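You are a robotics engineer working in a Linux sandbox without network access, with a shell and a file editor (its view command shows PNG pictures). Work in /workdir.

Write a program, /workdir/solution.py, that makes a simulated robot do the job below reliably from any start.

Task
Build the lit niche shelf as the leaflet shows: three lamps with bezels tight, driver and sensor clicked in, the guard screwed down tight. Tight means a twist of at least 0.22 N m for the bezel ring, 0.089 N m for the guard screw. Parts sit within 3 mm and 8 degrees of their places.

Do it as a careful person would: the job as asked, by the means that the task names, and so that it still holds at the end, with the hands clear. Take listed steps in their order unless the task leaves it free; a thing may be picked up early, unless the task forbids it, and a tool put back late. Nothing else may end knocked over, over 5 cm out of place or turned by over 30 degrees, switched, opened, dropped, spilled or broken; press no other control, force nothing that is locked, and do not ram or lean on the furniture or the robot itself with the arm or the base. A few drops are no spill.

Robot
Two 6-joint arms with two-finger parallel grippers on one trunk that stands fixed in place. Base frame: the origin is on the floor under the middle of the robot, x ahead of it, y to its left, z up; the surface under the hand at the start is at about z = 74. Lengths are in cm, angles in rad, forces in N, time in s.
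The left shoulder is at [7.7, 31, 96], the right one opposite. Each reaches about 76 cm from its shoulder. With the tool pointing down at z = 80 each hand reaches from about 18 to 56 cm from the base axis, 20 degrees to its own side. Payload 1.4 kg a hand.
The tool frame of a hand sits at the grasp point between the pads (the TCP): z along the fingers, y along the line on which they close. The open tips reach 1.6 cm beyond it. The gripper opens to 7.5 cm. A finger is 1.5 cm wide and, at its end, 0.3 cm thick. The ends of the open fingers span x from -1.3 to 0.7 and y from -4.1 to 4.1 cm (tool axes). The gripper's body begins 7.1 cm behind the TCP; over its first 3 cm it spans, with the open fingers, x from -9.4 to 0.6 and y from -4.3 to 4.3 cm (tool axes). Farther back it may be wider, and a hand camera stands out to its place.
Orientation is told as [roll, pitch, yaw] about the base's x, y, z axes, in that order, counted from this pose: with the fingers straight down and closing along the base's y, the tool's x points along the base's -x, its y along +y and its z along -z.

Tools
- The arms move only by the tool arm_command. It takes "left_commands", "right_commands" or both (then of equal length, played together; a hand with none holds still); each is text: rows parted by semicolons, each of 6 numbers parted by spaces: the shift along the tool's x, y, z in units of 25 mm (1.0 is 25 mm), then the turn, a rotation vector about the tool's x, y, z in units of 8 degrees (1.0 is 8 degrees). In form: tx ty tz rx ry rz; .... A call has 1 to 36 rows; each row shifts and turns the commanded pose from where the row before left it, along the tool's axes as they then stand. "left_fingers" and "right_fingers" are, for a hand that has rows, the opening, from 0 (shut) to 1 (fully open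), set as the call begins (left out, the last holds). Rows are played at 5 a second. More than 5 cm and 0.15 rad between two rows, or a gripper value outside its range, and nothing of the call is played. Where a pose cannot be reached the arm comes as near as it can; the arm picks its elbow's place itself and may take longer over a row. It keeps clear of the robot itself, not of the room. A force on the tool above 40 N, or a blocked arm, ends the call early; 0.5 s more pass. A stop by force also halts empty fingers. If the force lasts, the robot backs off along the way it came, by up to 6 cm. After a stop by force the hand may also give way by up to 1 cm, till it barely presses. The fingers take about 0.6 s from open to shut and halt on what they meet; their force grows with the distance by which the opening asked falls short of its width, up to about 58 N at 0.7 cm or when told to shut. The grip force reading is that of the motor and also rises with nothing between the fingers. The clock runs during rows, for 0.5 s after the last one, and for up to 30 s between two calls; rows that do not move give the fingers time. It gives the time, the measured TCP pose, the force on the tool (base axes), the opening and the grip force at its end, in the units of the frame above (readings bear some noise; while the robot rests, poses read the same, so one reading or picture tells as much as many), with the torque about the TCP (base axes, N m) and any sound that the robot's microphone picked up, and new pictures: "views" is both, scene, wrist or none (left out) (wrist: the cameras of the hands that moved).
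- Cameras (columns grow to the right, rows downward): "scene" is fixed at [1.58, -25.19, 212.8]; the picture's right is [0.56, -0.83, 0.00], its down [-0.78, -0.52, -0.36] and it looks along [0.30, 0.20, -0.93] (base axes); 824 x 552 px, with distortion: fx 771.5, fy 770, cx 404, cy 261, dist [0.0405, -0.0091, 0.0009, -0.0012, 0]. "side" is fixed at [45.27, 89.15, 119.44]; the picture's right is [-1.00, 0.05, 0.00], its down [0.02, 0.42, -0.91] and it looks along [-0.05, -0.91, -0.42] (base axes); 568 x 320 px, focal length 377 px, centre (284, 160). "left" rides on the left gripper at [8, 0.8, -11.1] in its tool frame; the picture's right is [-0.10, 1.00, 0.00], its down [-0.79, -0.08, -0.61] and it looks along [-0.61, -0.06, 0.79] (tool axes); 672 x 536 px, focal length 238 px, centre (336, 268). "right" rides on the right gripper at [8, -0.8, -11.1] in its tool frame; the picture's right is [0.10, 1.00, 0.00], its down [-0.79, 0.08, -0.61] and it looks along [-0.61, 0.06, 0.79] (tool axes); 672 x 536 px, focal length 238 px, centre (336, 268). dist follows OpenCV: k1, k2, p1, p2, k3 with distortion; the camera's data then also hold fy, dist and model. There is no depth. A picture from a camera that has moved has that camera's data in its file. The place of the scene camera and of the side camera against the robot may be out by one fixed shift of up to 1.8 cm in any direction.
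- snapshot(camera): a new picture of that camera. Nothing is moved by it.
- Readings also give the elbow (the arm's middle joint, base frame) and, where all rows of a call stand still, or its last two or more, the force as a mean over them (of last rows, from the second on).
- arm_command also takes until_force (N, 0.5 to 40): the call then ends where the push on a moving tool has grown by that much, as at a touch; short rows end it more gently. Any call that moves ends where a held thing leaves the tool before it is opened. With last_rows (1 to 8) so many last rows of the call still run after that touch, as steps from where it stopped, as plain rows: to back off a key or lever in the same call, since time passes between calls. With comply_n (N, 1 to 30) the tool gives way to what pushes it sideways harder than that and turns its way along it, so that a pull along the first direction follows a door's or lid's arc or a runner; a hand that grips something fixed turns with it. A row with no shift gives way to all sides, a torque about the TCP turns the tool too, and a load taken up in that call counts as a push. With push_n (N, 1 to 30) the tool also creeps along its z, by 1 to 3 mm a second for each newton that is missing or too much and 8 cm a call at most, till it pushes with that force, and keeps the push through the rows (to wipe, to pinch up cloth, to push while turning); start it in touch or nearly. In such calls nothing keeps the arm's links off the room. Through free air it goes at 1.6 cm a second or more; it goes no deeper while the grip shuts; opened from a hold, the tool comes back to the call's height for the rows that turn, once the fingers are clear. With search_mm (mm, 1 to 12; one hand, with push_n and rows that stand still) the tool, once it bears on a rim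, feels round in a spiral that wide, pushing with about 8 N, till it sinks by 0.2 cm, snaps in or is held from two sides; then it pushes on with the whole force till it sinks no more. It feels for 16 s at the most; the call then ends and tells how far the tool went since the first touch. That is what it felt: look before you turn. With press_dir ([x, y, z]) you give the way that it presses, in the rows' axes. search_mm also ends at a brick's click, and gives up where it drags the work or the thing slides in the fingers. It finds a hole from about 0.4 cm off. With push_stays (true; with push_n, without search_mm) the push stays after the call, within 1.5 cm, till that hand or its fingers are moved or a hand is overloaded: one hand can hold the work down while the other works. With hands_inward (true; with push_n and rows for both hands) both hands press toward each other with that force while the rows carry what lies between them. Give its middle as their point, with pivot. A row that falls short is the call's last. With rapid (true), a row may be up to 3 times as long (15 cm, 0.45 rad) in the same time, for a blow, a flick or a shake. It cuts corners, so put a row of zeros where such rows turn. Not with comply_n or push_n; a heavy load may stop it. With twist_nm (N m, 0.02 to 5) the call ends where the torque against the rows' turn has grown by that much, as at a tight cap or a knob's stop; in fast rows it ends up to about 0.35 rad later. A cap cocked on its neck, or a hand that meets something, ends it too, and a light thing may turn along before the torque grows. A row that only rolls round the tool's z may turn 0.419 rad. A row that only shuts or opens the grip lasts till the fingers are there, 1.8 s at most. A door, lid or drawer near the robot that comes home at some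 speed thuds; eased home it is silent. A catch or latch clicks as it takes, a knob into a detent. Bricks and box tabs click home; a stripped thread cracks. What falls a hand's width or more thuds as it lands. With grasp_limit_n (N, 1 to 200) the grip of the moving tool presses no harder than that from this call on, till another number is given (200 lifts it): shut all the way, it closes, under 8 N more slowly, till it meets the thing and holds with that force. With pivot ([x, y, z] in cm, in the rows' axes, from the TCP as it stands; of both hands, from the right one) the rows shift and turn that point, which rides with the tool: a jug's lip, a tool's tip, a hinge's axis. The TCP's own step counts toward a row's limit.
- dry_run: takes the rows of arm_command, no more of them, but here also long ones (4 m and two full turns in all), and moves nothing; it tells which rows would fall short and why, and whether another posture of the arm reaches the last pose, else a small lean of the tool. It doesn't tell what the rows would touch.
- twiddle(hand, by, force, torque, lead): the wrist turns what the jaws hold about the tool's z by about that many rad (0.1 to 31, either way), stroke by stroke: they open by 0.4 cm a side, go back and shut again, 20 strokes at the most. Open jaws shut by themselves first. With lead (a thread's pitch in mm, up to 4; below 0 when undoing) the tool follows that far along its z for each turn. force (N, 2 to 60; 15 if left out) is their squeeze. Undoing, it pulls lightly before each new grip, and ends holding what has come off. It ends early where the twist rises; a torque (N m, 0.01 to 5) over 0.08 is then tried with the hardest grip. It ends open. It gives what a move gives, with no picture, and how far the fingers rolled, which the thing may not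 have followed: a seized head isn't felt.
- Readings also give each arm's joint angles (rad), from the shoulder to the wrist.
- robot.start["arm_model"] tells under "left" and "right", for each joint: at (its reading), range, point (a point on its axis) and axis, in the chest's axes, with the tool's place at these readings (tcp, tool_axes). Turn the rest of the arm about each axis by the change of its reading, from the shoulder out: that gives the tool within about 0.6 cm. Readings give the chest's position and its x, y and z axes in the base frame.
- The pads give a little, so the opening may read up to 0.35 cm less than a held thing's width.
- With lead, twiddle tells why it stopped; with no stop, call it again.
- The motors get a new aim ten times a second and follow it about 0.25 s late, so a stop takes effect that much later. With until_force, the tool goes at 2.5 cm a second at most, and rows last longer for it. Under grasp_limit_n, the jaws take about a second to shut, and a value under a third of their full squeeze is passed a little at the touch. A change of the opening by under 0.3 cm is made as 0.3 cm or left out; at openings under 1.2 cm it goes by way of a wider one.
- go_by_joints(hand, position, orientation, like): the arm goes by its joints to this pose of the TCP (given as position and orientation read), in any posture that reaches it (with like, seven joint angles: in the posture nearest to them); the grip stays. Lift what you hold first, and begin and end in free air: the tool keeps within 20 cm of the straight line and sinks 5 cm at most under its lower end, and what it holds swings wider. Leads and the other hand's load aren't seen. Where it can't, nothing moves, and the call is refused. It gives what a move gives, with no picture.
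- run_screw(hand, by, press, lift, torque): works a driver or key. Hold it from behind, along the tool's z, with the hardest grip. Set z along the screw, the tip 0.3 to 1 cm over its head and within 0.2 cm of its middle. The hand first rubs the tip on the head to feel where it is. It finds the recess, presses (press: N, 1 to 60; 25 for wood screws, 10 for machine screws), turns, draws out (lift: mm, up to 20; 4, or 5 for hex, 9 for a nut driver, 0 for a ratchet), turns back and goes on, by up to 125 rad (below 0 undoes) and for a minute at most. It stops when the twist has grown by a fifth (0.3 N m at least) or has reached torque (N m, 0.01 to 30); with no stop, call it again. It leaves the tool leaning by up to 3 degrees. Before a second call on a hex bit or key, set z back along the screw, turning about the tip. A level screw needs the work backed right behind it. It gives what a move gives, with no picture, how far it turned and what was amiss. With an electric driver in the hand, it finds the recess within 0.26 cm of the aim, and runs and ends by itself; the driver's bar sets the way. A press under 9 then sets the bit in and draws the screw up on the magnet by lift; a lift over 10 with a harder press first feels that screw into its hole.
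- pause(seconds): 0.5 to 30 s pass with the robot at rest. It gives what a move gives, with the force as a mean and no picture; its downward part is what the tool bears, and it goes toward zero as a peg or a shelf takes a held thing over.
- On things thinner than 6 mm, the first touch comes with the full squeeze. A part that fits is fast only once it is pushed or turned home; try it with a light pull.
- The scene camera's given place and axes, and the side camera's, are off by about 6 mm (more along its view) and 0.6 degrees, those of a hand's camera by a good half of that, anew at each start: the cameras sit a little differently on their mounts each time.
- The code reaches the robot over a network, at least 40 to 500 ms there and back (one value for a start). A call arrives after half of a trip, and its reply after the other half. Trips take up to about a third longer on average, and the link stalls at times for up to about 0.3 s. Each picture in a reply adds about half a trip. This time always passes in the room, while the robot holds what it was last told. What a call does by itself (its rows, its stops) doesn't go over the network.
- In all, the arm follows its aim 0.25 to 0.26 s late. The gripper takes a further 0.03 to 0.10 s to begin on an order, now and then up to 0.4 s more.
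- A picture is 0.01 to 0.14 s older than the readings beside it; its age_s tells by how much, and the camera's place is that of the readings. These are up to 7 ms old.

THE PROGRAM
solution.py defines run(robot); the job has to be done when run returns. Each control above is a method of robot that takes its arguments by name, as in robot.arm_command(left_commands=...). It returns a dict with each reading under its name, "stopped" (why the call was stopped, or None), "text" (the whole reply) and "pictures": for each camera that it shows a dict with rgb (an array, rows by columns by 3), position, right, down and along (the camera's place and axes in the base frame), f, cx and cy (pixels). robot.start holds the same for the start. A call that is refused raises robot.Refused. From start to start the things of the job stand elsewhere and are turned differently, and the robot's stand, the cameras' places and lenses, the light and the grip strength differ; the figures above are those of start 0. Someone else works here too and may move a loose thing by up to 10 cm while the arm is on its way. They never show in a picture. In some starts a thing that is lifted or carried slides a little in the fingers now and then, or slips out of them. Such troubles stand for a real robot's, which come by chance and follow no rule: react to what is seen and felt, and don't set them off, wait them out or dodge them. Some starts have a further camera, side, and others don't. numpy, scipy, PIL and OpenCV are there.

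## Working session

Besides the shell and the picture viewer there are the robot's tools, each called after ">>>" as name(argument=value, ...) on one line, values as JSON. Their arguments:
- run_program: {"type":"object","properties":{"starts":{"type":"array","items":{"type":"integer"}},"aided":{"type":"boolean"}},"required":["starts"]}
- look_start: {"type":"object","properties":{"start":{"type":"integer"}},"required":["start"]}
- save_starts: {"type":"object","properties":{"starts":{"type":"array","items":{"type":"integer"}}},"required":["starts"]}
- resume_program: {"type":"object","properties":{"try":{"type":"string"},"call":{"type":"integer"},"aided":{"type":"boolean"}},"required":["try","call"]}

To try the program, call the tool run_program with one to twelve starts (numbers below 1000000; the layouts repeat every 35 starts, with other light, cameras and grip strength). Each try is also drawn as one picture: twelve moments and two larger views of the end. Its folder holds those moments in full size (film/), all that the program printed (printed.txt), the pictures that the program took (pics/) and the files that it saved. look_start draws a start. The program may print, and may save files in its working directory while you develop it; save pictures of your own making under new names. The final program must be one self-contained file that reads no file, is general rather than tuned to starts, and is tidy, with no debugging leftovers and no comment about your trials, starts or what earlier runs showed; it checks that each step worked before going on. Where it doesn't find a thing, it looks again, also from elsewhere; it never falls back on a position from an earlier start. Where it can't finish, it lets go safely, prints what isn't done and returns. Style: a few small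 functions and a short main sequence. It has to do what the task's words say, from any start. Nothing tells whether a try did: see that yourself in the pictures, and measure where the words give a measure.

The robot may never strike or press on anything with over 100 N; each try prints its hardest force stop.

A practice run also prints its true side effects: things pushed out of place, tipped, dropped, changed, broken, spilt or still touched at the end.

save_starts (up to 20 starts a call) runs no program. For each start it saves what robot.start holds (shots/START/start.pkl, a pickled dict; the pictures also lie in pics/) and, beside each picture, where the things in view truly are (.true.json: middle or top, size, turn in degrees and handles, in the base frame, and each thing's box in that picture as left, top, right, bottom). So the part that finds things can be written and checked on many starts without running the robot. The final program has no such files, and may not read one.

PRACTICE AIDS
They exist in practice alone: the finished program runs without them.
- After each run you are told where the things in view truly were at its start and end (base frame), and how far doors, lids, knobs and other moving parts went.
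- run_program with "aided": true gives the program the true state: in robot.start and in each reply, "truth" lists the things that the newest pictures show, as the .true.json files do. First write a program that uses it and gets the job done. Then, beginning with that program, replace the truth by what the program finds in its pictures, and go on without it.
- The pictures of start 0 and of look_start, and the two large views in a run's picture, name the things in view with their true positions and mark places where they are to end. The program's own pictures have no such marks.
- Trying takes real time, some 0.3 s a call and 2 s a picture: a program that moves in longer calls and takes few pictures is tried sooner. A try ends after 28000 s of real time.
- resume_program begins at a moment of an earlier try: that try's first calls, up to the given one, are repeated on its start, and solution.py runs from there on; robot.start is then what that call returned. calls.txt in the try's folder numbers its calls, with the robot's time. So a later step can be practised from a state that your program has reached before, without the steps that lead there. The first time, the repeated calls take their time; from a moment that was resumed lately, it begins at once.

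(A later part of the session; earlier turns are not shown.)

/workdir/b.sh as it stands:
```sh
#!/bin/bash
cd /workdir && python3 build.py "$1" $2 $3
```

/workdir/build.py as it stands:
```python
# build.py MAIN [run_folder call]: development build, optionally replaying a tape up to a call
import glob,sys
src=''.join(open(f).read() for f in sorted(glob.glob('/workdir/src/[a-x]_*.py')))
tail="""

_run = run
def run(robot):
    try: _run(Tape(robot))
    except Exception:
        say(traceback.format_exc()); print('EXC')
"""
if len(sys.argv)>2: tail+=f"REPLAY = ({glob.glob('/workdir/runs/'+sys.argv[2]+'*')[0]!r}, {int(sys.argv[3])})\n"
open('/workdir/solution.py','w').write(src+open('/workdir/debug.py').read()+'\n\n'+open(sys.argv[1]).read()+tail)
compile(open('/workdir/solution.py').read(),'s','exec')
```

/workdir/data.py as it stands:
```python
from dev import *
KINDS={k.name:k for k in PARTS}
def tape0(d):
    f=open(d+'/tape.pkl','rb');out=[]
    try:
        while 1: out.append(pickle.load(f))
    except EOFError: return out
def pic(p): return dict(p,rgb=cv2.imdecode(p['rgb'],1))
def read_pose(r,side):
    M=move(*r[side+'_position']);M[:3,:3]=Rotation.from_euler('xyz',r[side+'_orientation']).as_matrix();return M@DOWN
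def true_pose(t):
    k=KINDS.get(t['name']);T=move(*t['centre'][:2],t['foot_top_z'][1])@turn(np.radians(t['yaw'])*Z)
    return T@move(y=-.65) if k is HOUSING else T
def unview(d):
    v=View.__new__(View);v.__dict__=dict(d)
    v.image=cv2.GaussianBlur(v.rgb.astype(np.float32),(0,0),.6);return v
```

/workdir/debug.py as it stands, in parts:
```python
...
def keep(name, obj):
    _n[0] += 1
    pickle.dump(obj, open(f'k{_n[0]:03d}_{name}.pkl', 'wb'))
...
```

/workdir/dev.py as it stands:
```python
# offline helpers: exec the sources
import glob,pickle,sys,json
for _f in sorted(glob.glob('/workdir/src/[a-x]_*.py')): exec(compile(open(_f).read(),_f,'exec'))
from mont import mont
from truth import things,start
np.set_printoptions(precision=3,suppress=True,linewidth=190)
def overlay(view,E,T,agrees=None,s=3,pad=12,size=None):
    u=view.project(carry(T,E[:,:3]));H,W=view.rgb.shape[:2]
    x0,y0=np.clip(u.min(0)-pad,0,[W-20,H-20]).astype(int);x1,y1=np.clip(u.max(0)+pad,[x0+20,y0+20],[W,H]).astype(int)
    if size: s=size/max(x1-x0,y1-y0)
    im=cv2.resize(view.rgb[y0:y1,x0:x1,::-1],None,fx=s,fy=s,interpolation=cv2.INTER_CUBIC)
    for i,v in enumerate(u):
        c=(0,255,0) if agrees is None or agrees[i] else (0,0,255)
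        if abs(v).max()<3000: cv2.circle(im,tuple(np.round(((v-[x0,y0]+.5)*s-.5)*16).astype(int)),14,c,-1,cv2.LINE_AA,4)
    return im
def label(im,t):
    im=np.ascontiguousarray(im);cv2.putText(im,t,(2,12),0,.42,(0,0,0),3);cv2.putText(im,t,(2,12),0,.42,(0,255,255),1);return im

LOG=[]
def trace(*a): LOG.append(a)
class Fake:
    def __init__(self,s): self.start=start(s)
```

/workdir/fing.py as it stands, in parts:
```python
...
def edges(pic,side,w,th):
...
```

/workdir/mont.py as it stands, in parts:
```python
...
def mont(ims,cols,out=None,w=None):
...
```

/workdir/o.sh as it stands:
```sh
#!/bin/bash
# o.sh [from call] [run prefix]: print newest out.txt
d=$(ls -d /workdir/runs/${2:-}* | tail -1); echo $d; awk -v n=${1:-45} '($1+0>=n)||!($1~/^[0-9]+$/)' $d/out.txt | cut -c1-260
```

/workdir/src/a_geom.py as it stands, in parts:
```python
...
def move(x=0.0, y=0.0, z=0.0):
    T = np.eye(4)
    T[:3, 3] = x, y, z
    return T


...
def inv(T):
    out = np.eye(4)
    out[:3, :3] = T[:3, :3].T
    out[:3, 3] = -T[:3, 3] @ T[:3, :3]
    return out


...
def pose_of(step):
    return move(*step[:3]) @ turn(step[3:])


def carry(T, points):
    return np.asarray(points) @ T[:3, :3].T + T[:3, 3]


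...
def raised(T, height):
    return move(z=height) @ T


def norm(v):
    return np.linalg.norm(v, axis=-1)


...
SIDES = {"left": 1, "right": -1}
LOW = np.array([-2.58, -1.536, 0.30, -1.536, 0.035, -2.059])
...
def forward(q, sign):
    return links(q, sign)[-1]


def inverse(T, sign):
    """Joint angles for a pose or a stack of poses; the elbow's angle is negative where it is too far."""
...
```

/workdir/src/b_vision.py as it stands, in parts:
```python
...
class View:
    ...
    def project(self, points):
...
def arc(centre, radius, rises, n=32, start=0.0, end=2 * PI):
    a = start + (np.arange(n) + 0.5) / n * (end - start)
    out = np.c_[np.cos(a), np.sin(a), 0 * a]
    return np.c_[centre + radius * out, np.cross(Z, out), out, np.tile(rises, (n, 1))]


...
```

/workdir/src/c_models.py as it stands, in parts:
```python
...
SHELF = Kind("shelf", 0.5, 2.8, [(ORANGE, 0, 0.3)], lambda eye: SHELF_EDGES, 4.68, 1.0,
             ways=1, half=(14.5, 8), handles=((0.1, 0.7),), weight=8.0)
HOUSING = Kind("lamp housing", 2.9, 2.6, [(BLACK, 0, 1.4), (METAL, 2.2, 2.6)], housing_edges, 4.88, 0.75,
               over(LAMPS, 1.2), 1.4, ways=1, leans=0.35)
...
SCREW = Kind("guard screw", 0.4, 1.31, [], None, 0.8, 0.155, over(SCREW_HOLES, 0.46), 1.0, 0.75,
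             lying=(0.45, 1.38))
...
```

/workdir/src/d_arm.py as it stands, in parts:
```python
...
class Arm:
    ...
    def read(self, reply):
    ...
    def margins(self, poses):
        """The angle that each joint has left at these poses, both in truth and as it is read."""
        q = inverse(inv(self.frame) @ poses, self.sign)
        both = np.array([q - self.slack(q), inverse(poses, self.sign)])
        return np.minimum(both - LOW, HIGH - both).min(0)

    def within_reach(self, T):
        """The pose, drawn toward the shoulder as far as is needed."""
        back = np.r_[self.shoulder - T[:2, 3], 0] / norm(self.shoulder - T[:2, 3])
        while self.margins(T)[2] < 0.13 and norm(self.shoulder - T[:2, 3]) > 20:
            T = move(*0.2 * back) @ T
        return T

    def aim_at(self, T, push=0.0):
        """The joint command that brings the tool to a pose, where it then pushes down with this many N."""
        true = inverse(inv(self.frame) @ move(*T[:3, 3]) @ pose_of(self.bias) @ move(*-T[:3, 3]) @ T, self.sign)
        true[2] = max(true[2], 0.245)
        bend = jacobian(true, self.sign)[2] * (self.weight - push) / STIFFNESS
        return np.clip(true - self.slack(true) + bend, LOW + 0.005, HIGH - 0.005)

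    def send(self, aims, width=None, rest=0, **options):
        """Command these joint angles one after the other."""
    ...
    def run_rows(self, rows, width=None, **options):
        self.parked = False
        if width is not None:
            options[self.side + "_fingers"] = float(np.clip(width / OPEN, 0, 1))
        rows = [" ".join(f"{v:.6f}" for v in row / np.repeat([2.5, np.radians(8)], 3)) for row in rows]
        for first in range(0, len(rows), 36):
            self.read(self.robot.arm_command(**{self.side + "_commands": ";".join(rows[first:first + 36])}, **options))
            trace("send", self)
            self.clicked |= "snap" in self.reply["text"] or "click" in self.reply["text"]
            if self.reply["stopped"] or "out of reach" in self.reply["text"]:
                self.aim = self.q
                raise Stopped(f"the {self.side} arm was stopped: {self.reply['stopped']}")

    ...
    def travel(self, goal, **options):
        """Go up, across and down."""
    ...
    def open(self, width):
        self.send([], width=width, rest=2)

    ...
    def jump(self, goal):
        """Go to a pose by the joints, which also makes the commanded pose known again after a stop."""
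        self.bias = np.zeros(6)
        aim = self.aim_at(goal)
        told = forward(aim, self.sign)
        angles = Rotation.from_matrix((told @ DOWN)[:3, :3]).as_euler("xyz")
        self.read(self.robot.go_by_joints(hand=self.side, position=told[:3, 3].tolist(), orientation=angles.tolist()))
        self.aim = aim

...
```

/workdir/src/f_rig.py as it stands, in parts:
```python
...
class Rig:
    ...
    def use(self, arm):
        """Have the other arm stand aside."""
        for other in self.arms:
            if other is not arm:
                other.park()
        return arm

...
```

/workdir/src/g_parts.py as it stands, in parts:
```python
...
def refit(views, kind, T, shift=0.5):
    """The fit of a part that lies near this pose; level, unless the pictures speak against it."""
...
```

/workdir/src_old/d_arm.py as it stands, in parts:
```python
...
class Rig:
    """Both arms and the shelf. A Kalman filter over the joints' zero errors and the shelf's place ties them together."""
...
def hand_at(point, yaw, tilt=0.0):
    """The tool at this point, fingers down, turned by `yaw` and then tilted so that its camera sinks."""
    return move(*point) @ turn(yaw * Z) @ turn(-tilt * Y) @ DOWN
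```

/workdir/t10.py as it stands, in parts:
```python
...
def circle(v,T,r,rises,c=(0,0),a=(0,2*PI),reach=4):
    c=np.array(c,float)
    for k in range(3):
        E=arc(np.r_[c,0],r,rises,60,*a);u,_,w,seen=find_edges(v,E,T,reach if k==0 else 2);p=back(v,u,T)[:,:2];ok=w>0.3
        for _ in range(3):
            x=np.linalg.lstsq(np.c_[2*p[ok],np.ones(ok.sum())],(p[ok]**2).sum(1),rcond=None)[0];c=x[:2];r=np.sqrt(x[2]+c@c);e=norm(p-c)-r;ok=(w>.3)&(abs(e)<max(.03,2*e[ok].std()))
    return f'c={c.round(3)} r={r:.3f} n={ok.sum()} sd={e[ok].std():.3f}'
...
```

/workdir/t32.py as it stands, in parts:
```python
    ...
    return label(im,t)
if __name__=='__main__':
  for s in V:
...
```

```bash
cd /workdir; ./o.sh 0 033_start0 | cut -c1-200; ./o.sh 50 033_start16 | grep -v 'learn\|shelf 1.2' | cut -c1-200
```

```text
/workdir/runs/033_start0
   0    camera left 0.972972972972973 [ 0.27 -0.23 -0.11  0.    0.   -0.  ]
   0    camera right 0.9459459459459459 [-0.06  0.13  0.39 -0.    0.   -0.  ]
   3    scene shelf 0.7414634146341463
   5    shelf 1.2 332 0.95
   5    learn left [-0.43 -3.69 -3.22  1.62 -2.3   1.26] [-0.    0.   -0.03  0.03 -0.04  0.  ]
   7    shelf 1.2 353 0.93
   7    learn left [-0.12 -1.42  0.22  0.   -0.09  0.12] [ 0.   -0.34  0.07 -0.01 -0.04  0.01]
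   9    shelf 1.2 330 0.96
   9    learn left [ 1.51  0.01 -0.71 -0.16  0.18  0.11] [ 0.28 -0.04 -0.28 -0.07  0.05  0.01]
  13    shelf 1.2 357 0.99
  13    learn right [-1.25  3.14 -1.61 -1.25 -1.4  -0.68] [-0.02  0.01 -0.02 -0.02 -0.02 -0.  ]
  15    shelf 1.2 366 0.92
  15    learn right [-0.44  1.33 -0.05 -0.11 -0.22 -0.11] [-0.07  0.32 -0.03 -0.05 -0.1  -0.01]
  17    shelf 1.2 337 0.98
  17    learn right [-0.19 -0.16 -0.07  0.23 -0.18  0.01] [-0.04 -0.03 -0.05  0.15 -0.11 -0.01]
  17 ===== shelf at 46
  17    goal [33.67  0.1  76.8 ] 1.5707963267948966 from [49.78 -1.03 76.8 ] -0.14604351857159079
  20    plan shelf [49.78 -1.03 76.8 ] tilt 0.0 right direct 1.9 best 1.9 take 1.2 hand tilt 12.0 None
  22    track shelf 0.96 [ 0.08 -0.08  0.02] tilt 0.0
  23    rehearse [-1.39 -0.54 -3.81  0.01  0.46  0.18]
  24    rehearse [-0.22 -1.36 -0.19 -0.24 -0.03 -0.15]
  25    track shelf 0.94 [ 0.01 -0.   -0.01] tilt 0.0
  26    lowered [ 0.23  0.16  2.79  0.11 -0.21 -0.11]
  28    shut 4.65 39.6
  29    lifted 3.6000016 4.62 [9.4, 6.3, -8.4] [0.09 0.24 4.16]
  31    set down [ 0.28  0.16  0.83  0.   -0.01 -0.  ]
  38    shelf 1.2 322 0.92
  38    learn left [ 1.23  0.2   0.28  0.36  0.04 -1.56] [ 0.01  0.    0.07  0.19  0.01 -0.  ]
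  40    shelf 1.2 310 0.92
  40    learn left [-0.83 -0.56 -0.42  0.   -0.18  0.05] [-0.17 -0.14 -0.14  0.01 -0.09  0.01]
  42    shelf 1.2 346 0.92
  42    learn left [ 0.07  0.36  0.46  0.05  0.06 -0.  ] [ 0.    0.09  0.22  0.05  0.03 -0.  ]
  46    shelf 1.2 333 0.95
  46    learn right [-0.95  0.32 -0.1   0.02  0.43  0.04] [-0.11  0.02 -0.15  0.02  0.22  0.  ]
  48    shelf 1.2 331 0.93
  48    learn right [-0.26  0.36 -0.69 -0.19  0.12 -0.12] [-0.06  0.08 -0.35 -0.13  0.08 -0.01]
  50    shelf 1.2 351 0.92
  50    learn right [-0.42 -0.24  0.19  0.22 -0.09  0.11] [-0.1  -0.05  0.06  0.15 -0.06  0.01]
  50 ## shelf OK 93
  50 ===== lamp housing 0 at 139
  55    examine lamp housing left [36.52 22.19 76.2 ] 0.79 [ 0.36 -0.05 -0.11] tilt 0.0
  55    plan lamp housing [36.87 22.13 77.39] tilt 0.0 left direct 0.4 best 0.4 take 0.0 hand tilt 0.0 None
  57    track lamp housing 0.85 [-0.04 -0.06  0.03] tilt 0.0
  58    rehearse [ 1.54  0.13  0.84 -0.12 -0.3  -0.34]
  59    rehearse [ 0.92  0.04  0.27 -0.01  0.12  0.15]
  60    track lamp housing 0.79 [ 0.01  0.   -0.16] tilt 0.0
  61    lowered [ 0.23 -0.08  0.65 -0.05  0.08  0.07]
  63    shut 4.86 27.6
  67    load False 0.77 61 [-1.49 -0.01 -0.24 -0.06 -1.43 -0.18]
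  67    shelf 1.2 238 0.86
  67    learn left [-0.62  0.78 -0.03  0.18 -0.11  0.15] [-0.04  0.12 -0.08  0.11 -0.07  0.01]
  68    rehearse [ 1.19  0.48  0.77 -0.29  0.1   0.6 ]
  69    rehearse [ 0.54  0.17 -0.45  0.21  0.25  0.47]
  70    rehearse [-1.61  1.53 -3.48  0.49  0.22  0.24]
  71    load False 0.8 64 [ 0.01  0.02  0.    0.11 -0.21  0.41]
  71    shelf 1.2 211 0.83
  71    learn left [ 0.01 -0.06 -0.06  0.29 -0.24 -0.16] [-0.05  0.01 -0.13  0.18 -0.17 -0.02]
  72    off seat [-0.22 -0.36  6.33] [-0.12  0.1  -0.39]
  74    load False 0.74 59 [ 0.16 -0.03  0.12  0.05 -6.69 -0.07]
  74    shelf 1.2 176 0.81
  74    learn left [-0.01 -0.04  0.65  0.14 -0.3  -0.11] [-0.04  0.02  0.23  0.08 -0.22 -0.01]
  74    off seat [1.45 0.92 4.6 ] [ 5.39  2.73 -0.51]
  75    rehearse [ 0.62 -1.16 -1.84 -0.14  0.26 -0.31]
  76    rehearse [-1.54  0.21 -0.18  0.03  0.41 -0.34]
  77    rehearse [-0.68 -0.62  1.82 -0.01 -0.02  0.02]
  78    load False 0.78 64 [ 0.04  0.04 -0.1   0.32 -0.87 -1.71]
  78    shelf 1.2 223 0.84
  78    learn left [-0.76  0.23 -0.67 -0.12 -0.02  0.21] [-0.09  0.05 -0.24 -0.04 -0.01  0.02]
  79    off seat [0.1  0.4  7.36] [-0.41  0.44  0.31]
  81    load False 0.67 56 [ 0.12 -0.08  0.15  0.14 -3.07 -0.17]
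  81    shelf 1.2 217 0.84
  81    learn left [ 0.03 -0.21  0.5  -0.06  0.   -0.01] [-0.01 -0.05  0.24 -0.05  0.   -0.  ]
  81    off seat [0.76 0.4  7.69] [ 2.07  1.17 -0.26]
  82    rehearse [-0.75  3.21 -3.07  0.37  0.13  0.15]
  83    rehearse [ 0.75 -1.9   4.33 -0.36 -0.26  0.05]
  84    rehearse [-1.07 -0.97  0.27 -0.22 -0.19  0.02]
  85    load False 0.8 66 [ 0.05  0.04 -0.    0.33  0.43 -2.58]
  85    shelf 1.2 239 0.89
  85    learn left [-0.15 -0.03 -0.6  -0.1  -0.06  0.01] [-0.01 -0.03 -0.23 -0.05 -0.05 -0.  ]
  86    off seat [-0.21 -0.69  8.3 ] [-0.3  -0.08 -0.27]
  88    load False 0.69 59 [-0.03 -0.1   0.29  0.18 -2.7  -0.27]
  88    shelf 1.2 222 0.84
  88    learn left [-0.21  0.16  0.39 -0.01 -0.08 -0.03] [-0.08  0.05  0.19 -0.02 -0.06 -0.01]
  88    off seat [ 0.79 -0.02  7.92] [ 1.96  0.75 -0.45]
  89    rehearse [-0.62 -0.41 -2.14  0.37  0.11 -0.05]
  90    rehearse [ 0.34 -2.02  5.24 -0.28 -0.32 -0.05]
  91    rehearse [-1.7   2.1  -2.2   0.21 -0.09 -0.  ]
  92    load False 0.81 68 [-0.01  0.04 -0.1   0.64 -0.52 -2.89]
  92    shelf 1.2 243 0.91
  92    learn left [ 0.08  0.17 -0.69 -0.02 -0.02 -0.02] [ 0.05  0.02 -0.3   0.01 -0.02 -0.  ]
  93    off seat [-0.05  0.84  0.2 ] [ 0.1  -0.09  0.11]
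  94    load False 0.8 68 [-0.1  -0.14  0.19  0.3  -1.58 -0.55]
  94    shelf 1.2 230 0.9
  94    learn left [ 0.27 -0.25  0.1  -0.01  0.05  0.02] [ 0.07 -0.06  0.03 -0.01  0.04  0.  ]
  94    off seat [-0.22  0.6   0.45] [1.69 0.4  0.73]
  98    shelf 1.2 278 0.82
  98    learn left [ 0.3   0.13 -0.14 -0.   -0.25 -0.07] [ 0.07  0.03 -0.09 -0.   -0.2  -0.01]
  98    track lamp housing 0.81 [ 0.05  0.04 -0.02] tilt 0.0
  98    check lamp housing [0.58 0.43 0.  ] -0.16589853481434602 [ 0.17 -0.12  1.06]
  98 ## lamp housing 0 OK 113
/workdir/runs/033_start16
  53    examine lamp housing left [26.91 29.52 76.2 ] 0.79 [-0.37  0.21 -0.04] tilt 0.0
  53    plan lamp housing [26.54 29.74 77.46] tilt 0.0 left direct 0.0 best 0.0 take 0.0 hand tilt 0.0 None
  55    track lamp housing 0.82 [-0.03 -0.03  0.1 ] tilt 0.0
  56    rehearse [ 0.64 -0.62  0.91  0.12 -0.13 -0.4 ]
  57    rehearse [ 1.41  0.01 -0.09  0.13 -0.36  0.01]
  58    track lamp housing 0.8 [ 0.07 -0.02 -0.22] tilt 0.0
  59    lowered [-0.22  0.09 -0.14  0.13  0.22  0.11]
  61    shut 5.69 30.7
  61    TROUBLE the fingers did not get the lamp housing
  69    examine lamp housing left [26.59 29.69 76.05] 0.74 [-0.04  0.    0.15] tilt 0.0
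  69    plan lamp housing [26.55 29.69 77.5 ] tilt 0.0 left direct 0.0 best 0.0 take 0.0 hand tilt 0.0 None
  71    track lamp housing 0.87 [-0.05  0.01  0.08] tilt 0.0
  72    rehearse [ 1.48 -0.04  2.13 -0.01  0.01 -0.17]
  73    rehearse [ 0.61 -0.04 -0.17 -0.01  0.01 -0.17]
  74    track lamp housing 0.83 [ 0.06 -0.03 -0.22] tilt 1.0
  75    lowered [-0.87 -0.13 -0.9  -0.03 -0.22  0.12]
  77    shut 5.26 30.9
  80    load False 0.66 54 [-2.2  -0.09 -0.04  0.03 -0.38 -0.  ]
  81    rehearse [-0.27 -0.73  1.45 -0.21 -0.11 -0.1 ]
  82    rehearse [-1.01 -0.27 -0.95 -0.21 -0.11 -0.15]
  83    rehearse [-0.55  0.15  0.16 -0.11 -0.05  0.07]
  84    load False 0.74 61 [-0.29 -0.04  0.35  0.19  0.11  0.03]
  85    off seat [0.39 0.42 1.24] [-0.02  0.12  0.4 ]
  86    load False 0.55 45 [ 0.86  0.16 -0.92  0.09 -5.24 -0.  ]
  86    off seat [-1.38  0.28  2.52] [5.17 0.09 0.3 ]
  87    rehearse [ 1.18  0.12 -1.43  0.33 -0.11  0.35]
  88    rehearse [-0.54  0.74  0.55  0.   -0.24 -0.1 ]
  89    rehearse [ 0.06  0.39  0.04 -0.   -0.24 -0.08]
  90    load False 0.63 52 [ 0.31  0.05 -0.29  0.15  0.28  0.05]
  91    off seat [-0.12  0.51  2.63] [-0.2   0.12  0.25]
  93    load False 0.47 40 [ 0.1  -0.08  0.39  0.1  -3.44  0.06]
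  93    TROUBLE the lamp housing has moved in the fingers
  98    load True 0.66 59 [ -0.25  -0.09   1.59   0.28 -15.17   0.23]
 102 ## lamp housing 0 FAILED the lamp housing has moved in the fingers
```

```bash
cd /workdir && cat > pv.py <<'EOF'
# pv.py runprefix pattern[,pattern] cols size [half-window px] : crops round the part of the kept pictures
from data import *
import os
KINDS['shelf']=SHELF
def load(f):
    d=pickle.load(open(f,'rb'));v=dict(d['view']);v['rgb']=cv2.imdecode(v['rgb'],1);v['free']=cv2.imdecode(v['free'],0).astype(np.float32)
    d['view']=unview(v);d['kind']=KINDS[d['kind']];d['name']=f.split('/')[1].split('start')[1]+':'+os.path.basename(f)[1:-4].lstrip('0');return d
def files(run,pats): return sorted(f for p in pats.split(',') for f in glob.glob(f'runs/{run}/p*{p}*.pkl'))
def crop(d,size,half,T=None,dots=True):
    v=d['view'];T=d['pose'] if T is None else T;u=v.project(carry(T,-d['kind'].height/3*Z)).astype(int);u=np.clip(u,0,[671,535])
    c=np.pad(v.rgb,((half,half),(half,half),(0,0)))[u[1]:u[1]+2*half,u[0]:u[0]+2*half,::-1];k=size/2/half
    im=cv2.resize(c,None,fx=k,fy=k,interpolation=cv2.INTER_CUBIC);px=lambda P:((v.project(carry(T,P))-u+half+.5)*k*16-8).astype(np.int32)
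    if dots and d['kind'] is SCREW:
        for r,z in ((.4,.15),(.2,1.31)): cv2.polylines(im,[px(arc(-z*Z,r,Z,16)[:,:3])],True,(0,255,0),1,cv2.LINE_AA,4)
    elif dots:
        for p in px(d['kind'].edges(carry(inv(T),v.eye))[:,:3]): cv2.circle(im,tuple(map(int,p)),12,(0,255,0),-1,cv2.LINE_AA,4)
    return label(im,d['name'])
def true_of(d,kind=None,near=None):
    kind=kind or d['kind'];near=d['pose'][:3,3] if near is None else near
    ts=[t for t in d['truth'] or [] if t['name'].endswith(kind.name)]
    return min(ts,key=lambda t:norm(np.array(t['centre'])-near)) if ts else None
if __name__=='__main__':
    a=sys.argv;mont([crop(load(f),int(a[4]),int(a[5]) if len(a)>5 else 70,dots=len(a)<7) for f in files(a[1],a[2])],int(a[3]),'v/a.png')
EOF
python3 pv.py 033_start16 housing 5 260 75
python3 - <<'EOF'
from pv import *
for f in files('033*','high_h,hover_h'):
    d=load(f);t=true_of(d);T=true_pose(t);fit=refit([d['view']],HOUSING,d['pose']);S=true_pose(true_of(d,SHELF)) if true_of(d,SHELF) else None
    print(d['name'],(fit.pose-T)[:3,3]*10,'shelf',None if S is None else (d['shelf']-S)[:3,3]*10,fit.share)
EOF
```

```text
0:57_high_housing [-0.149  0.74  -0.82 ] shelf [ 0.524 -0.254  0.   ] 0.85
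0:60_hover_housing [-0.641  0.449 -1.932] shelf [ 0.524 -0.254  0.   ] 0.8421052631578947
16:55_high_housing [-2.387  0.075  0.635] shelf [-2.381 -0.369  0.   ] 0.82
16:58_hover_housing [-1.351  0.006 -1.82 ] shelf [-2.381 -0.369  0.   ] 0.8
16:71_high_housing [-2.566  1.145  0.8  ] shelf [-2.381 -0.369  0.   ] 0.8712871287128713
16:74_hover_housing [-1.621  0.775 -1.955] shelf [-2.381 -0.369  0.   ] 0.8105263157894737
20:76_high_housing [ 1.061  1.558 -1.322] shelf [-0.684 -3.437  0.   ] 0.9
20:79_hover_housing [ 0.632  2.191 -3.501] shelf [-0.684 -3.437  0.   ] 0.8775510204081632
5:55_high_housing [-0.999 -1.757 -0.653] shelf [-0.51  -1.535  0.   ] 0.8865979381443299
5:58_hover_housing [-1.289 -1.408 -1.357] shelf [-0.51  -1.535  0.   ] 0.8631578947368421
5:123_high_housing [-1.17   0.271 -0.369] shelf [-1.287 -1.495  0.   ] 0.9183673469387755
5:126_hover_housing [-1.075  0.055 -0.494] shelf [-1.287 -1.495  0.   ] 0.9157894736842105
```

View /workdir/v/a.png

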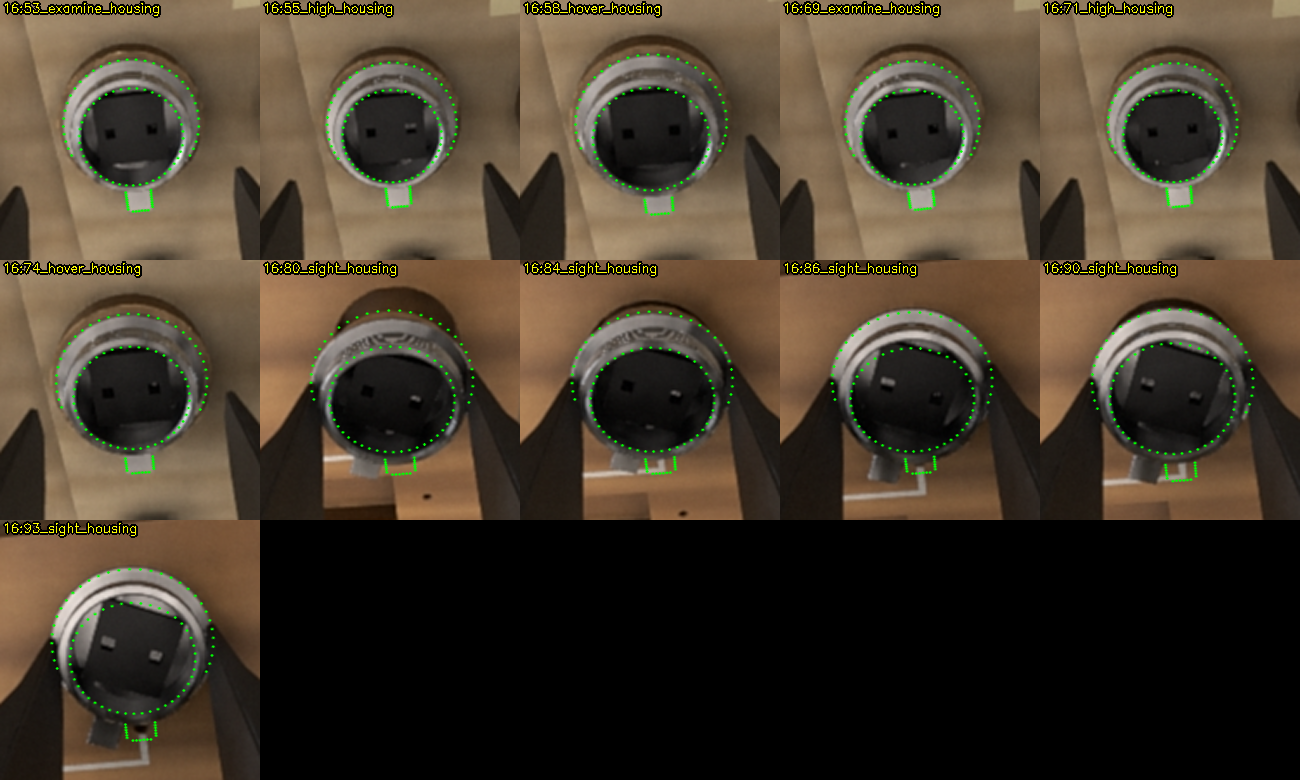

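```bash
cd /workdir && ./o.sh 17 033_start5 | grep -v 'learn\|shelf 1.2' | cut -c1-150 | head -75; ./o.sh 17 033_start20 | grep -v 'learn\|shelf 1.2' | cut -c1-150
```

```text
/workdir/runs/033_start5
  17 ===== shelf at 45
  17    goal [38.    0.14 76.8 ] 1.5707963267948966 from [58.09 -3.77 76.8 ] -2.9979366451136475
  20    plan shelf [58.09 -3.77 76.8 ] tilt 0.0 left direct 11.3 best 11.3 take 2.7 hand tilt 42.0 None
  22    track shelf 0.97 [-0.03 -0.04  0.02] tilt 0.0
  23    rehearse [-0.04  0.55 -2.19 -0.01  0.53 -0.02]
  24    rehearse [ 1.24  0.53  3.03  0.   -0.04  0.09]
  25    track shelf 0.85 [ 0.    0.01 -0.  ] tilt 0.0
  26    lowered [-0.82  0.13  2.19  0.06 -0.01 -0.05]
  28    shut 4.66 45.0
  29    lifted 2.1118882 4.66 [0.7, -0.1, -9.1] [-0.25  0.27  1.03]
  31    set down [ 0.08 -0.23  0.46 -0.   -0.01  0.  ]
  48 ## shelf OK 79
  48 ===== lamp housing 0 at 124
  53    examine lamp housing left [41.65 21.61 76.2 ] 0.8 [-0.24  0.08 -0.11] tilt 0.0
  53    plan lamp housing [41.41 21.69 77.39] tilt 0.0 left direct 1.4 best 1.4 take 0.2 hand tilt 6.0 None
  55    track lamp housing 0.89 [-0.06 -0.11  0.04] tilt 0.0
  56    rehearse [ 0.87  1.09  1.2   0.08 -0.1   0.56]
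  57    rehearse [-0.29  0.15  0.35  0.01 -0.19 -0.02]
  58    track lamp housing 0.89 [-0.01  0.02 -0.06] tilt 0.0
  59    lowered [ 0.87 -0.41 -0.56  0.01 -0.25  0.13]
  61    shut 5.26 29.0
  65    load True 0.65 56 [ 3.44 -0.   -0.52  0.07 -6.28 -1.08]
  66    rehearse [-2.47  1.18 -4.7   0.67  0.39 -0.01]
  67    rehearse [ 0.98 -1.42  4.8   0.04 -0.43 -0.39]
  68    rehearse [-0.24  1.23 -1.8   0.2  -0.1  -0.13]
  69    load False 0.62 53 [ 0.04  0.04 -0.09 -0.11 -0.1   0.01]
  70    off seat [-0.71 -0.53  7.79] [ 0.09  0.31 -0.24]
  72    load False 0.65 55 [-0.08  0.01 -0.16 -0.04  1.62  0.5 ]
  72    off seat [1.11 1.06 6.25] [ 1.87  2.27 -0.55]
  73    rehearse [ 0.51  1.97 -5.22  0.05  0.54 -0.1 ]
  74    rehearse [ 0.04 -0.74  2.72 -0.26  0.01 -0.03]
  75    rehearse [ 1.15 -1.11  5.57 -0.31 -0.29  0.12]
  76    load False 0.64 54 [-0.01 -0.01  0.02  0.05  0.02  0.05]
  77    off seat [-1.61 -2.27  9.49] [ 0.07  0.54 -0.1 ]
  79    load False 0.68 58 [-0.24 -0.   -0.31  0.07  4.63 -0.41]
  79    off seat [1.16 1.76 6.02] [2.17 4.14 0.4 ]
  80    rehearse [ 0.2   1.61  2.11  0.02 -0.19  0.07]
  81    rehearse [ 1.12 -1.57  2.37 -0.33 -0.24  0.12]
  82    rehearse [-0.32 -0.25 -1.68  0.2   0.17  0.08]
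  83    load False 0.67 57 [-0.01 -0.03  0.05 -0.1   0.03 -0.09]
  84    off seat [-0.56 -3.82 10.21] [-0.26  0.69 -0.19]
  86    load False 0.68 58 [ 0.05  0.04 -0.25 -0.05  0.65  0.08]
  86    off seat [-0.18 -3.27 11.34] [ 0.39  1.55 -0.55]
  87    rehearse [ 0.79 -1.2   2.93 -0.15 -0.23 -0.25]
  88    rehearse [-1.34  0.67 -4.46  0.13  0.18  0.08]
  89    rehearse [-1.    0.35 -0.87  0.13  0.17  0.14]
  90    load False 0.64 54 [-0.02  0.01 -0.    0.14 -0.26 -1.32]
  91    off seat [-0.84 -0.52  6.89] [ 0.09  0.2  -0.19]
  93    load False 0.66 56 [-0.01  0.01 -0.11  0.07  0.57 -0.84]
  93    off seat [0.73 0.66 6.86] [0.64 0.79 0.35]
  94    rehearse [ 2.05  1.15 -0.   -0.02  0.17  0.15]
  95    rehearse [-0.31 -0.96 -1.04 -0.01  0.15 -0.03]
  96    rehearse [-1.36  0.4  -2.19  0.15  0.17  0.05]
  97    load False 0.62 53 [-0.13 -0.01  0.18 -0.02 -0.33 -0.72]
  98    off seat [-2.7  -2.69 10.36] [-0.27  0.45 -0.26]
 100    load False 0.64 54 [ 0.09  0.02 -0.35 -0.1   1.83  0.35]
 100    off seat [-0.6  -1.51 10.69] [ 0.77  2.26 -0.85]
 101    rehearse [-1.74 -1.22  4.87 -0.35  0.09 -0.32]
 102    rehearse [-0.87  0.07 -0.27  0.14 -0.13 -0.03]
 103    rehearse [-0.   -0.64  0.09  0.07 -0.23  0.01]
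 104    load False 0.64 54 [-0.02 -0.    0.04  0.06 -0.01 -0.48]
 105    off seat [-0.76 -2.8   9.64] [0.16 0.19 0.16]
 107    load True 0.69 58 [-0.34 -0.05 -0.45 -0.17  5.45  0.  ]
 107    off seat [1.67 1.74 5.59] [ 3.81  4.57 -0.13]
 107    TROUBLE the lamp housing does not go in
 112    load False 0.69 58 [-0.25  0.    0.33 -0.24 -0.32 -0.08]
 121    examine lamp housing left [37.73 48.02 75.23] 0.88 [ 0.04 -0.03 -0.01] tilt 0.0
 121    plan lamp housing [37.77 47.99 76.52] tilt 0.0 left direct 1.3 best 1.3 take 0.1 hand tilt 6.0 None
 123    track lamp housing 0.92 [-0.08 -0.05  0.04] tilt 0.0
 124    rehearse [-0.69 -0.62  2.56  0.2   0.03 -0.14]
 125    rehearse [-0.08 -0.43  0.53  0.21 -0.15 -0.12]
 126    track lamp housing 0.92 [ 0.01 -0.02 -0.01] tilt 0.0
 127    lowered [-0.14  0.68 -0.99  0.03 -0.27  0.15]
 129    shut 5.26 28.7
/workdir/runs/033_start20
  17 ===== shelf at 44
  17    goal [33.48  9.48 76.8 ] 1.5707963267948966 from [48.52  9.12 76.8 ] 0.0012161451872588734
  22    examine bezel ring right [36.17 -5.57 75.15] 0.98 [ 0.03  0.27 -0.22] tilt 0.0
  22    plan bezel ring [36.2  -5.29 76.08] tilt 0.0 right direct inf best 4.0 take 0.0 hand tilt 0.0 [ 30.25 -50.    76.3 ]
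  24    track bezel ring 0.89 [ 0.04 -0.18 -0.01] tilt 0.0
  25    rehearse [ 0.53  2.59  2.91 -0.14 -0.3   0.27]
  26    rehearse [ 0.28 -0.42  0.55  0.28 -0.   -0.25]
  27    track bezel ring 0.84 [-0.    0.03 -0.01] tilt 0.0
  28    lowered [ 0.25 -1.15  0.46  0.22 -0.03 -0.25]
  30    shut 5.62 29.1
  33    load False 0.93 67 [ 0.3   0.09 -1.26  0.01  0.44  0.  ]
  40    plan shelf [48.52  9.12 76.8 ] tilt 0.0 right direct 6.6 best 6.6 take 2.2 hand tilt 30.0 None
  42    track shelf 0.98 [ 0.05 -0.04  0.03] tilt 0.0
  43    rehearse [-0.82 -0.11 -0.93  0.12  0.02  0.01]
  44    track shelf 0.91 [-0.01  0.02  0.01] tilt 0.0
  45    lowered [ 0.35  0.68  3.03  0.22 -0.03  0.1 ]
  47    shut 4.64 38.0
  48    lifted 3.6000092 4.64 [5.6, 7.0, -7.0] [-7.02 -7.12  1.75]
  50    set down [ 0.29  0.19  0.7   0.01 -0.01 -0.  ]
  69 ## shelf OK 131
  69 ===== lamp housing 0 at 175
  74    examine lamp housing left [36.75 40.57 76.2 ] 0.82 [ 0.18  0.54 -0.23] tilt 0.0
  74    plan lamp housing [36.92 41.11 77.27] tilt 0.0 left direct 0.0 best 0.0 take 0.0 hand tilt 0.0 None
  76    track lamp housing 0.91 [0.04 0.05 0.1 ] tilt 0.0
  77    rehearse [ 0.78 -1.34  2.7   0.06 -0.18 -0.23]
  78    rehearse [ 1.17  0.68 -0.61  0.17 -0.32  0.04]
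  79    track lamp housing 0.81 [-0.02  0.03 -0.13] tilt 0.0
  80    lowered [-0.59  0.48  0.11  0.13  0.07  0.13]
  82    shut 4.83 28.7
  86    load False 0.91 58 [-0.48  0.18  0.35  0.58 -1.38 -0.1 ]
  87    rehearse [-0.95  0.65  0.33 -0.4   0.57  0.17]
  88    rehearse [ 1.12 -0.36  1.39 -0.16  0.03  0.2 ]
  89    rehearse [ 0.9  -0.69  0.29 -0.23  0.14  0.2 ]
  90    load False 0.87 55 [ 0.   -0.01 -0.03  0.31 -0.03 -0.02]
  91    off seat [-0.11  0.21 -2.37] [ 0.13  0.21 -0.  ]
  92    load False 0.91 58 [-0.07 -0.    0.12  0.29 -0.85 -0.3 ]
  92    off seat [-0.69 -0.4  -2.  ] [0.71 0.72 0.19]
  96    track lamp housing 0.82 [-0.04 -0.04 -0.23] tilt 0.0
  96    check lamp housing [0.26 0.57 0.  ] -2.2834160994523245 [0.23 0.29 0.35]
  96 ## lamp housing 0 OK 58
```

```bash
cd /workdir && cat > lag.py <<'EOF'
# lag.py run from to : commanded joints against the readings, call by call
from data import *
def cmds(run):
    tp=tape0(glob.glob('runs/'+run)[0]);C={s:read_pose(tp[0][2],s) for s in SIDES};out=[]
    for i,(name,a,r) in enumerate(tp):
        for s in SIDES:
            path=[C[s]]
            if name=='go_by_joints' and a['hand']==s:
                C[s]=read_pose({s+'_position':a['position'],s+'_orientation':a['orientation']},s);path.append(C[s])
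            elif s+'_commands' in a:
                for row in a[s+'_commands'].split(';'):
                    C[s]=C[s]@pose_of(np.array(row.split(),float)*np.repeat([2.5,np.radians(8)],3));path.append(C[s])
            else: continue
            out.append((i,s,np.array([inverse(T,SIDES[s]) for T in path]),inverse(read_pose(r,s),SIDES[s]),r,a))
            if r['stopped']: C[s]=read_pose(r,s)
    return out
if __name__=='__main__':
    np.set_printoptions(precision=2,suppress=True,linewidth=200,formatter={'float':lambda v:f'{v:5.0f}'})
    for i,s,P,q,r,a in cmds(sys.argv[1]):
        if int(sys.argv[2])<=i<=int(sys.argv[3]):
            k=max(len(P)-5,0)
            print(i,s[0],len(P)-1,'q',q*100,'lag',(P[-1]-q)*1000,'last move',(P[-1]-P[k])*1000,'mm',(forward(q,SIDES[s])-forward(P[-1],SIDES[s]))[:3,3]*10,f"{r['time_s']:.1f}")
EOF
python3 lag.py 033_start20 46 50; python3 lag.py 033_start5 64 90; python3 pv.py '033*' hover_h 6 200 75
```

```text
46 r 4 q [   82   134    50    93   195    71] lag [   -1   -12    27   -22    -1    -3] last move [    0     0     0     0     0     0] mm [   -1    -0     0] 112.8
47 r 2 q [   82   133    53    92   195    73] lag [   -1    -0     2    -8    -4   -23] last move [    0     0     0     0     0     0] mm [   -1     0    -0] 113.8
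48 r 12 q [   81   133    44   140   193    70] lag [    3    37  -138   129    35   -18] last move [   -0    41   -12   310    -5   -15] mm [    1     9   -19] 117.5
49 r 29 q [   92    70   159    44   125   -63] lag [    5   -55   -33   -59   -19    -2] last move [   19   -24    39    53  -118  -226] mm [  -15   -28   -41] 124.0
50 r 10 q [   92    76   162    31   126   -63] lag [   -0   -34   -21   -58   -23    -0] last move [    0    36    16   -52     0     0] mm [  -13   -23   -28] 126.7
64 l 1 q [   72   115    72   120   144   175] lag [    2   -22    29   -25    -2     3] last move [    0     3   113  -116     0     0] mm [   -0     2    -4] 168.1
65 l 1 q [   72   115    72   121   144   175] lag [    2   -23    31   -26    -2     3] last move [    0     0     0     0     0     0] mm [   -0     2    -4] 169.0
66 l 5 q [   68   112    86   107   134   170] lag [   -0    -3    -9     1    -6    -4] last move [    0    10    21   -31     0     0] mm [   -1     2    -4] 171.1
67 l 5 q [   68   112    84   109   134   170] lag [   -2     2     3    -7    -9     1] last move [    0     9    22   -31     0     0] mm [   -0     1     1] 172.7
68 l 5 q [   68   111    87   106   134   170] lag [   -0     4   -15     6    -9     0] last move [    0    10    21   -31     0     0] mm [   -1     2    -3] 174.5
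69 l 1 q [   68   111    86   107   134   170] lag [   -2     3   -10     3   -10    -0] last move [    0     0     0     0     0     0] mm [   -1     1    -2] 175.4
70 l 8 q [   68   112    89   103   132   169] lag [    0    18     1   -21    -1     4] last move [    0    19    23   -42     0     0] mm [   -1     1     9] 178.1
71 l 26 q [   67   114    88   104   131   169] lag [    3     2    17   -30    13     6] last move [   -4   -21    41   -23     0    11] mm [   -2     1     6] 184.0
72 l 1 q [   67   114    88   104   131   169] lag [    3     2    17   -30    13     6] last move [    0     0     0     0     0     0] mm [   -2     1     6] 184.9
73 l 5 q [   69   112    86   107   136   171] lag [    2   -11    -6     2    -1     5] last move [    0     9    22   -31     0     0] mm [   -1     2    -7] 187.0
74 l 5 q [   70   111    86   107   136   172] lag [    1    -2   -11     5     1     4] last move [    0     9    23   -32     0     0] mm [   -1     2    -4] 188.7
75 l 5 q [   70   110    86   107   136   172] lag [    1     3    -3    -2    -1     1] last move [    0     9    23   -32     0     0] mm [   -0     1     1] 190.4
76 l 1 q [   70   110    86   107   136   172] lag [    1     3    -3    -2    -1     1] last move [    0     0     0     0     0     0] mm [   -0     1     1] 191.3
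77 l 8 q [   69   111    89   104   135   172] lag [    1    17     3   -22     6     2] last move [    0    18    25   -43     0     0] mm [   -1     1     9] 194.0
78 l 26 q [   69   112    90   102   136   172] lag [    2    14    -6   -10    -0     6] last move [   -4   -20    40   -22     0    11] mm [   -1     2     5] 199.9
79 l 1 q [   69   112    90   102   136   172] lag [    2    14    -7   -10    -0     6] last move [    0     0     0     0     0     0] mm [   -1     2     5] 200.8
80 l 5 q [   72   112    82   112   144   174] lag [    2    11   -21     6    -4     3] last move [    0     7    26   -33     0     0] mm [   -1     3    -1] 202.9
81 l 5 q [   72   113    79   112   144   174] lag [    2     9   -11     3    -1     1] last move [    0     7    26   -33     0     0] mm [    0     1     2] 204.6
82 l 5 q [   73   114    79   113   144   174] lag [    1    -1    -0    -6    -3     1] last move [    0     8    25   -33     0     0] mm [   -1     2    -1] 206.3
83 l 1 q [   73   114    79   113   144   174] lag [    1    -1    -0    -6    -3     1] last move [    0     0     0     0     0     0] mm [   -1     2    -1] 207.2
84 l 8 q [   72   113    82   109   144   174] lag [    3    22     6   -21     3     4] last move [    0    16    28   -45     0     0] mm [    1     0    13] 209.9
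85 l 26 q [   72   114    81   109   143   173] lag [    4    15    16   -27    10    12] last move [   -4   -21    42   -22     0    11] mm [    1    -0    12] 215.8
86 l 1 q [   72   114    81   109   143   173] lag [    4    16    15   -26    10    12] last move [    0     0     0     0     0     0] mm [    0    -0    12] 216.7
87 l 5 q [   73   114    78   114   145   174] lag [    1     2     8   -10    -3     6] last move [    0     7    26   -33     0     0] mm [    0     1     3] 218.8
88 l 5 q [   73   114    81   112   145   174] lag [    0     2   -10     3    -3     2] last move [    0     8    24   -32     0     0] mm [   -1     2    -2] 220.4
89 l 5 q [   73   113    80   113   145   174] lag [    1     4    -9    -1    -3    -0] last move [    0     7    25   -33     0     0] mm [   -1     2    -1] 222.1
90 l 1 q [   73   113    80   113   145   174] lag [    1     4    -9    -1    -3    -0] last move [    0     0     0     0     0     0] mm [   -1     2    -1] 223.0
```

View /workdir/v/a.png

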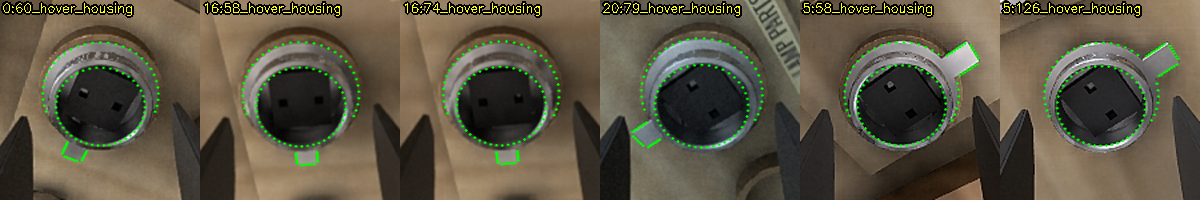

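```bash
cd /workdir && grep -n "FRICTION_LAG" -r src_old | head -5
python3 - <<'EOF'
s=open('src/d_arm.py').read()
s=s.replace('''    def within_reach(self, T):
        """The pose, drawn toward the shoulder as far as is needed."""
        back = np.r_[self.shoulder - T[:2, 3], 0] / norm(self.shoulder - T[:2, 3])
        while self.margins(T)[2] < 0.13 and norm(self.shoulder - T[:2, 3]) > 20:''','''    def within_reach(self, T, margin=0.13):
        """The pose, drawn toward the shoulder as far as is needed to leave the elbow this angle."""
        back = np.r_[self.shoulder - T[:2, 3], 0] / norm(self.shoulder - T[:2, 3])
        while inverse(inv(self.frame) @ T, self.sign)[2] < LOW[2] + margin and norm(self.shoulder - T[:2, 3]) > 20:''')
s=s.replace('''        true = inverse(inv(self.frame) @ move(*T[:3, 3]) @ pose_of(self.bias) @ move(*-T[:3, 3]) @ T, self.sign)
        true[2] = max(true[2], 0.245)
''','''        T = self.within_reach(move(*T[:3, 3]) @ pose_of(self.bias) @ move(*-T[:3, 3]) @ T, 0.02)
        true = inverse(inv(self.frame) @ T, self.sign)
''')
s=s.replace("while inverse(inv(self.frame) @ T, self.sign)[2] < LOW[2] + margin and","while self.margins(T)[2] < margin and")
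open('src/d_arm.py','w').write(s)
EOF
cat > x13.py <<'EOF'
def run(robot):
    rig=Rig(robot);rig.use(None);rng=np.random.default_rng(1);log=[]
    D=np.array([6,10,12,10,8,6])/1000
    for arm,pose in ((rig.arms[0],hand_at([36,12,86],-.3)),(rig.arms[0],hand_at([42,-6,86],-2.3,.1)),(rig.arms[1],hand_at([42,-1,86],.7)),(rig.arms[1],hand_at([43,8,86],.8,.3))):
        rig.use(arm).travel(pose)
        for name in ('plain','long','joint','jointslow','ease'):
            arm.bias=np.zeros(6)
            for k in range(4):
                G=move(*rng.normal(0,.12,3))@pose;a=arm.aim_at(G);s=np.sign(a-arm.aim_at(raised(G,1))+[1e-3,0,0,0,0,0])
                if name=='plain': path=[arm.aim_at(raised(G,z)) for z in (1,1,.5,0)]
                if name=='long': path=[arm.aim_at(raised(G,z)) for z in (2.5,2.5,1.9,1.3,.8,.4,.15,0)]
                if name=='joint': path=[a-s*D*z for z in (4,4,2.6,1.5,.6,0)]
                if name=='jointslow': path=[a-s*D*z for z in (4,4,3.2,2.4,1.8,1.3,.9,.6,.3,0)]
                if name=='ease': path=[a-s*D*z for z in (3,-2.6,2.2,-1.8,1.4,-1,.6,-.3,0)]
                arm.send(path,rest=1);e1=(arm.pose-G)[:3,3];l1=arm.aim-arm.q
                arm.send([arm.aim_at(raised(G,-z)) for z in (.2,.4,.6)],rest=1);e2=(arm.pose-raised(G,-.6))[:3,3]
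                log.append((name,pose,s,e1,l1,e2,arm.aim-arm.q,arm.q))
    keep('log',log)
EOF
./b.sh x13.py
```

```text
src_old/d_arm.py:5:FRICTION_LAG = np.array([2.0, 6.0, 7.0, 5.0, 3.5, 3.0]) / 1000
src_old/d_arm.py:16:        self.lag = np.outer([-1, 1], FRICTION_LAG)
src_old/d_arm.py:113:            self.send(wanted + side + self.lag.mean(0) + SHAKE[:, None] * FRICTION_LAG * (BACKLASH < 0.001)
src_old/d_arm.py:114:                      + np.sign(side) * FRICTION_LAG * (BACKLASH > 0.001))
```

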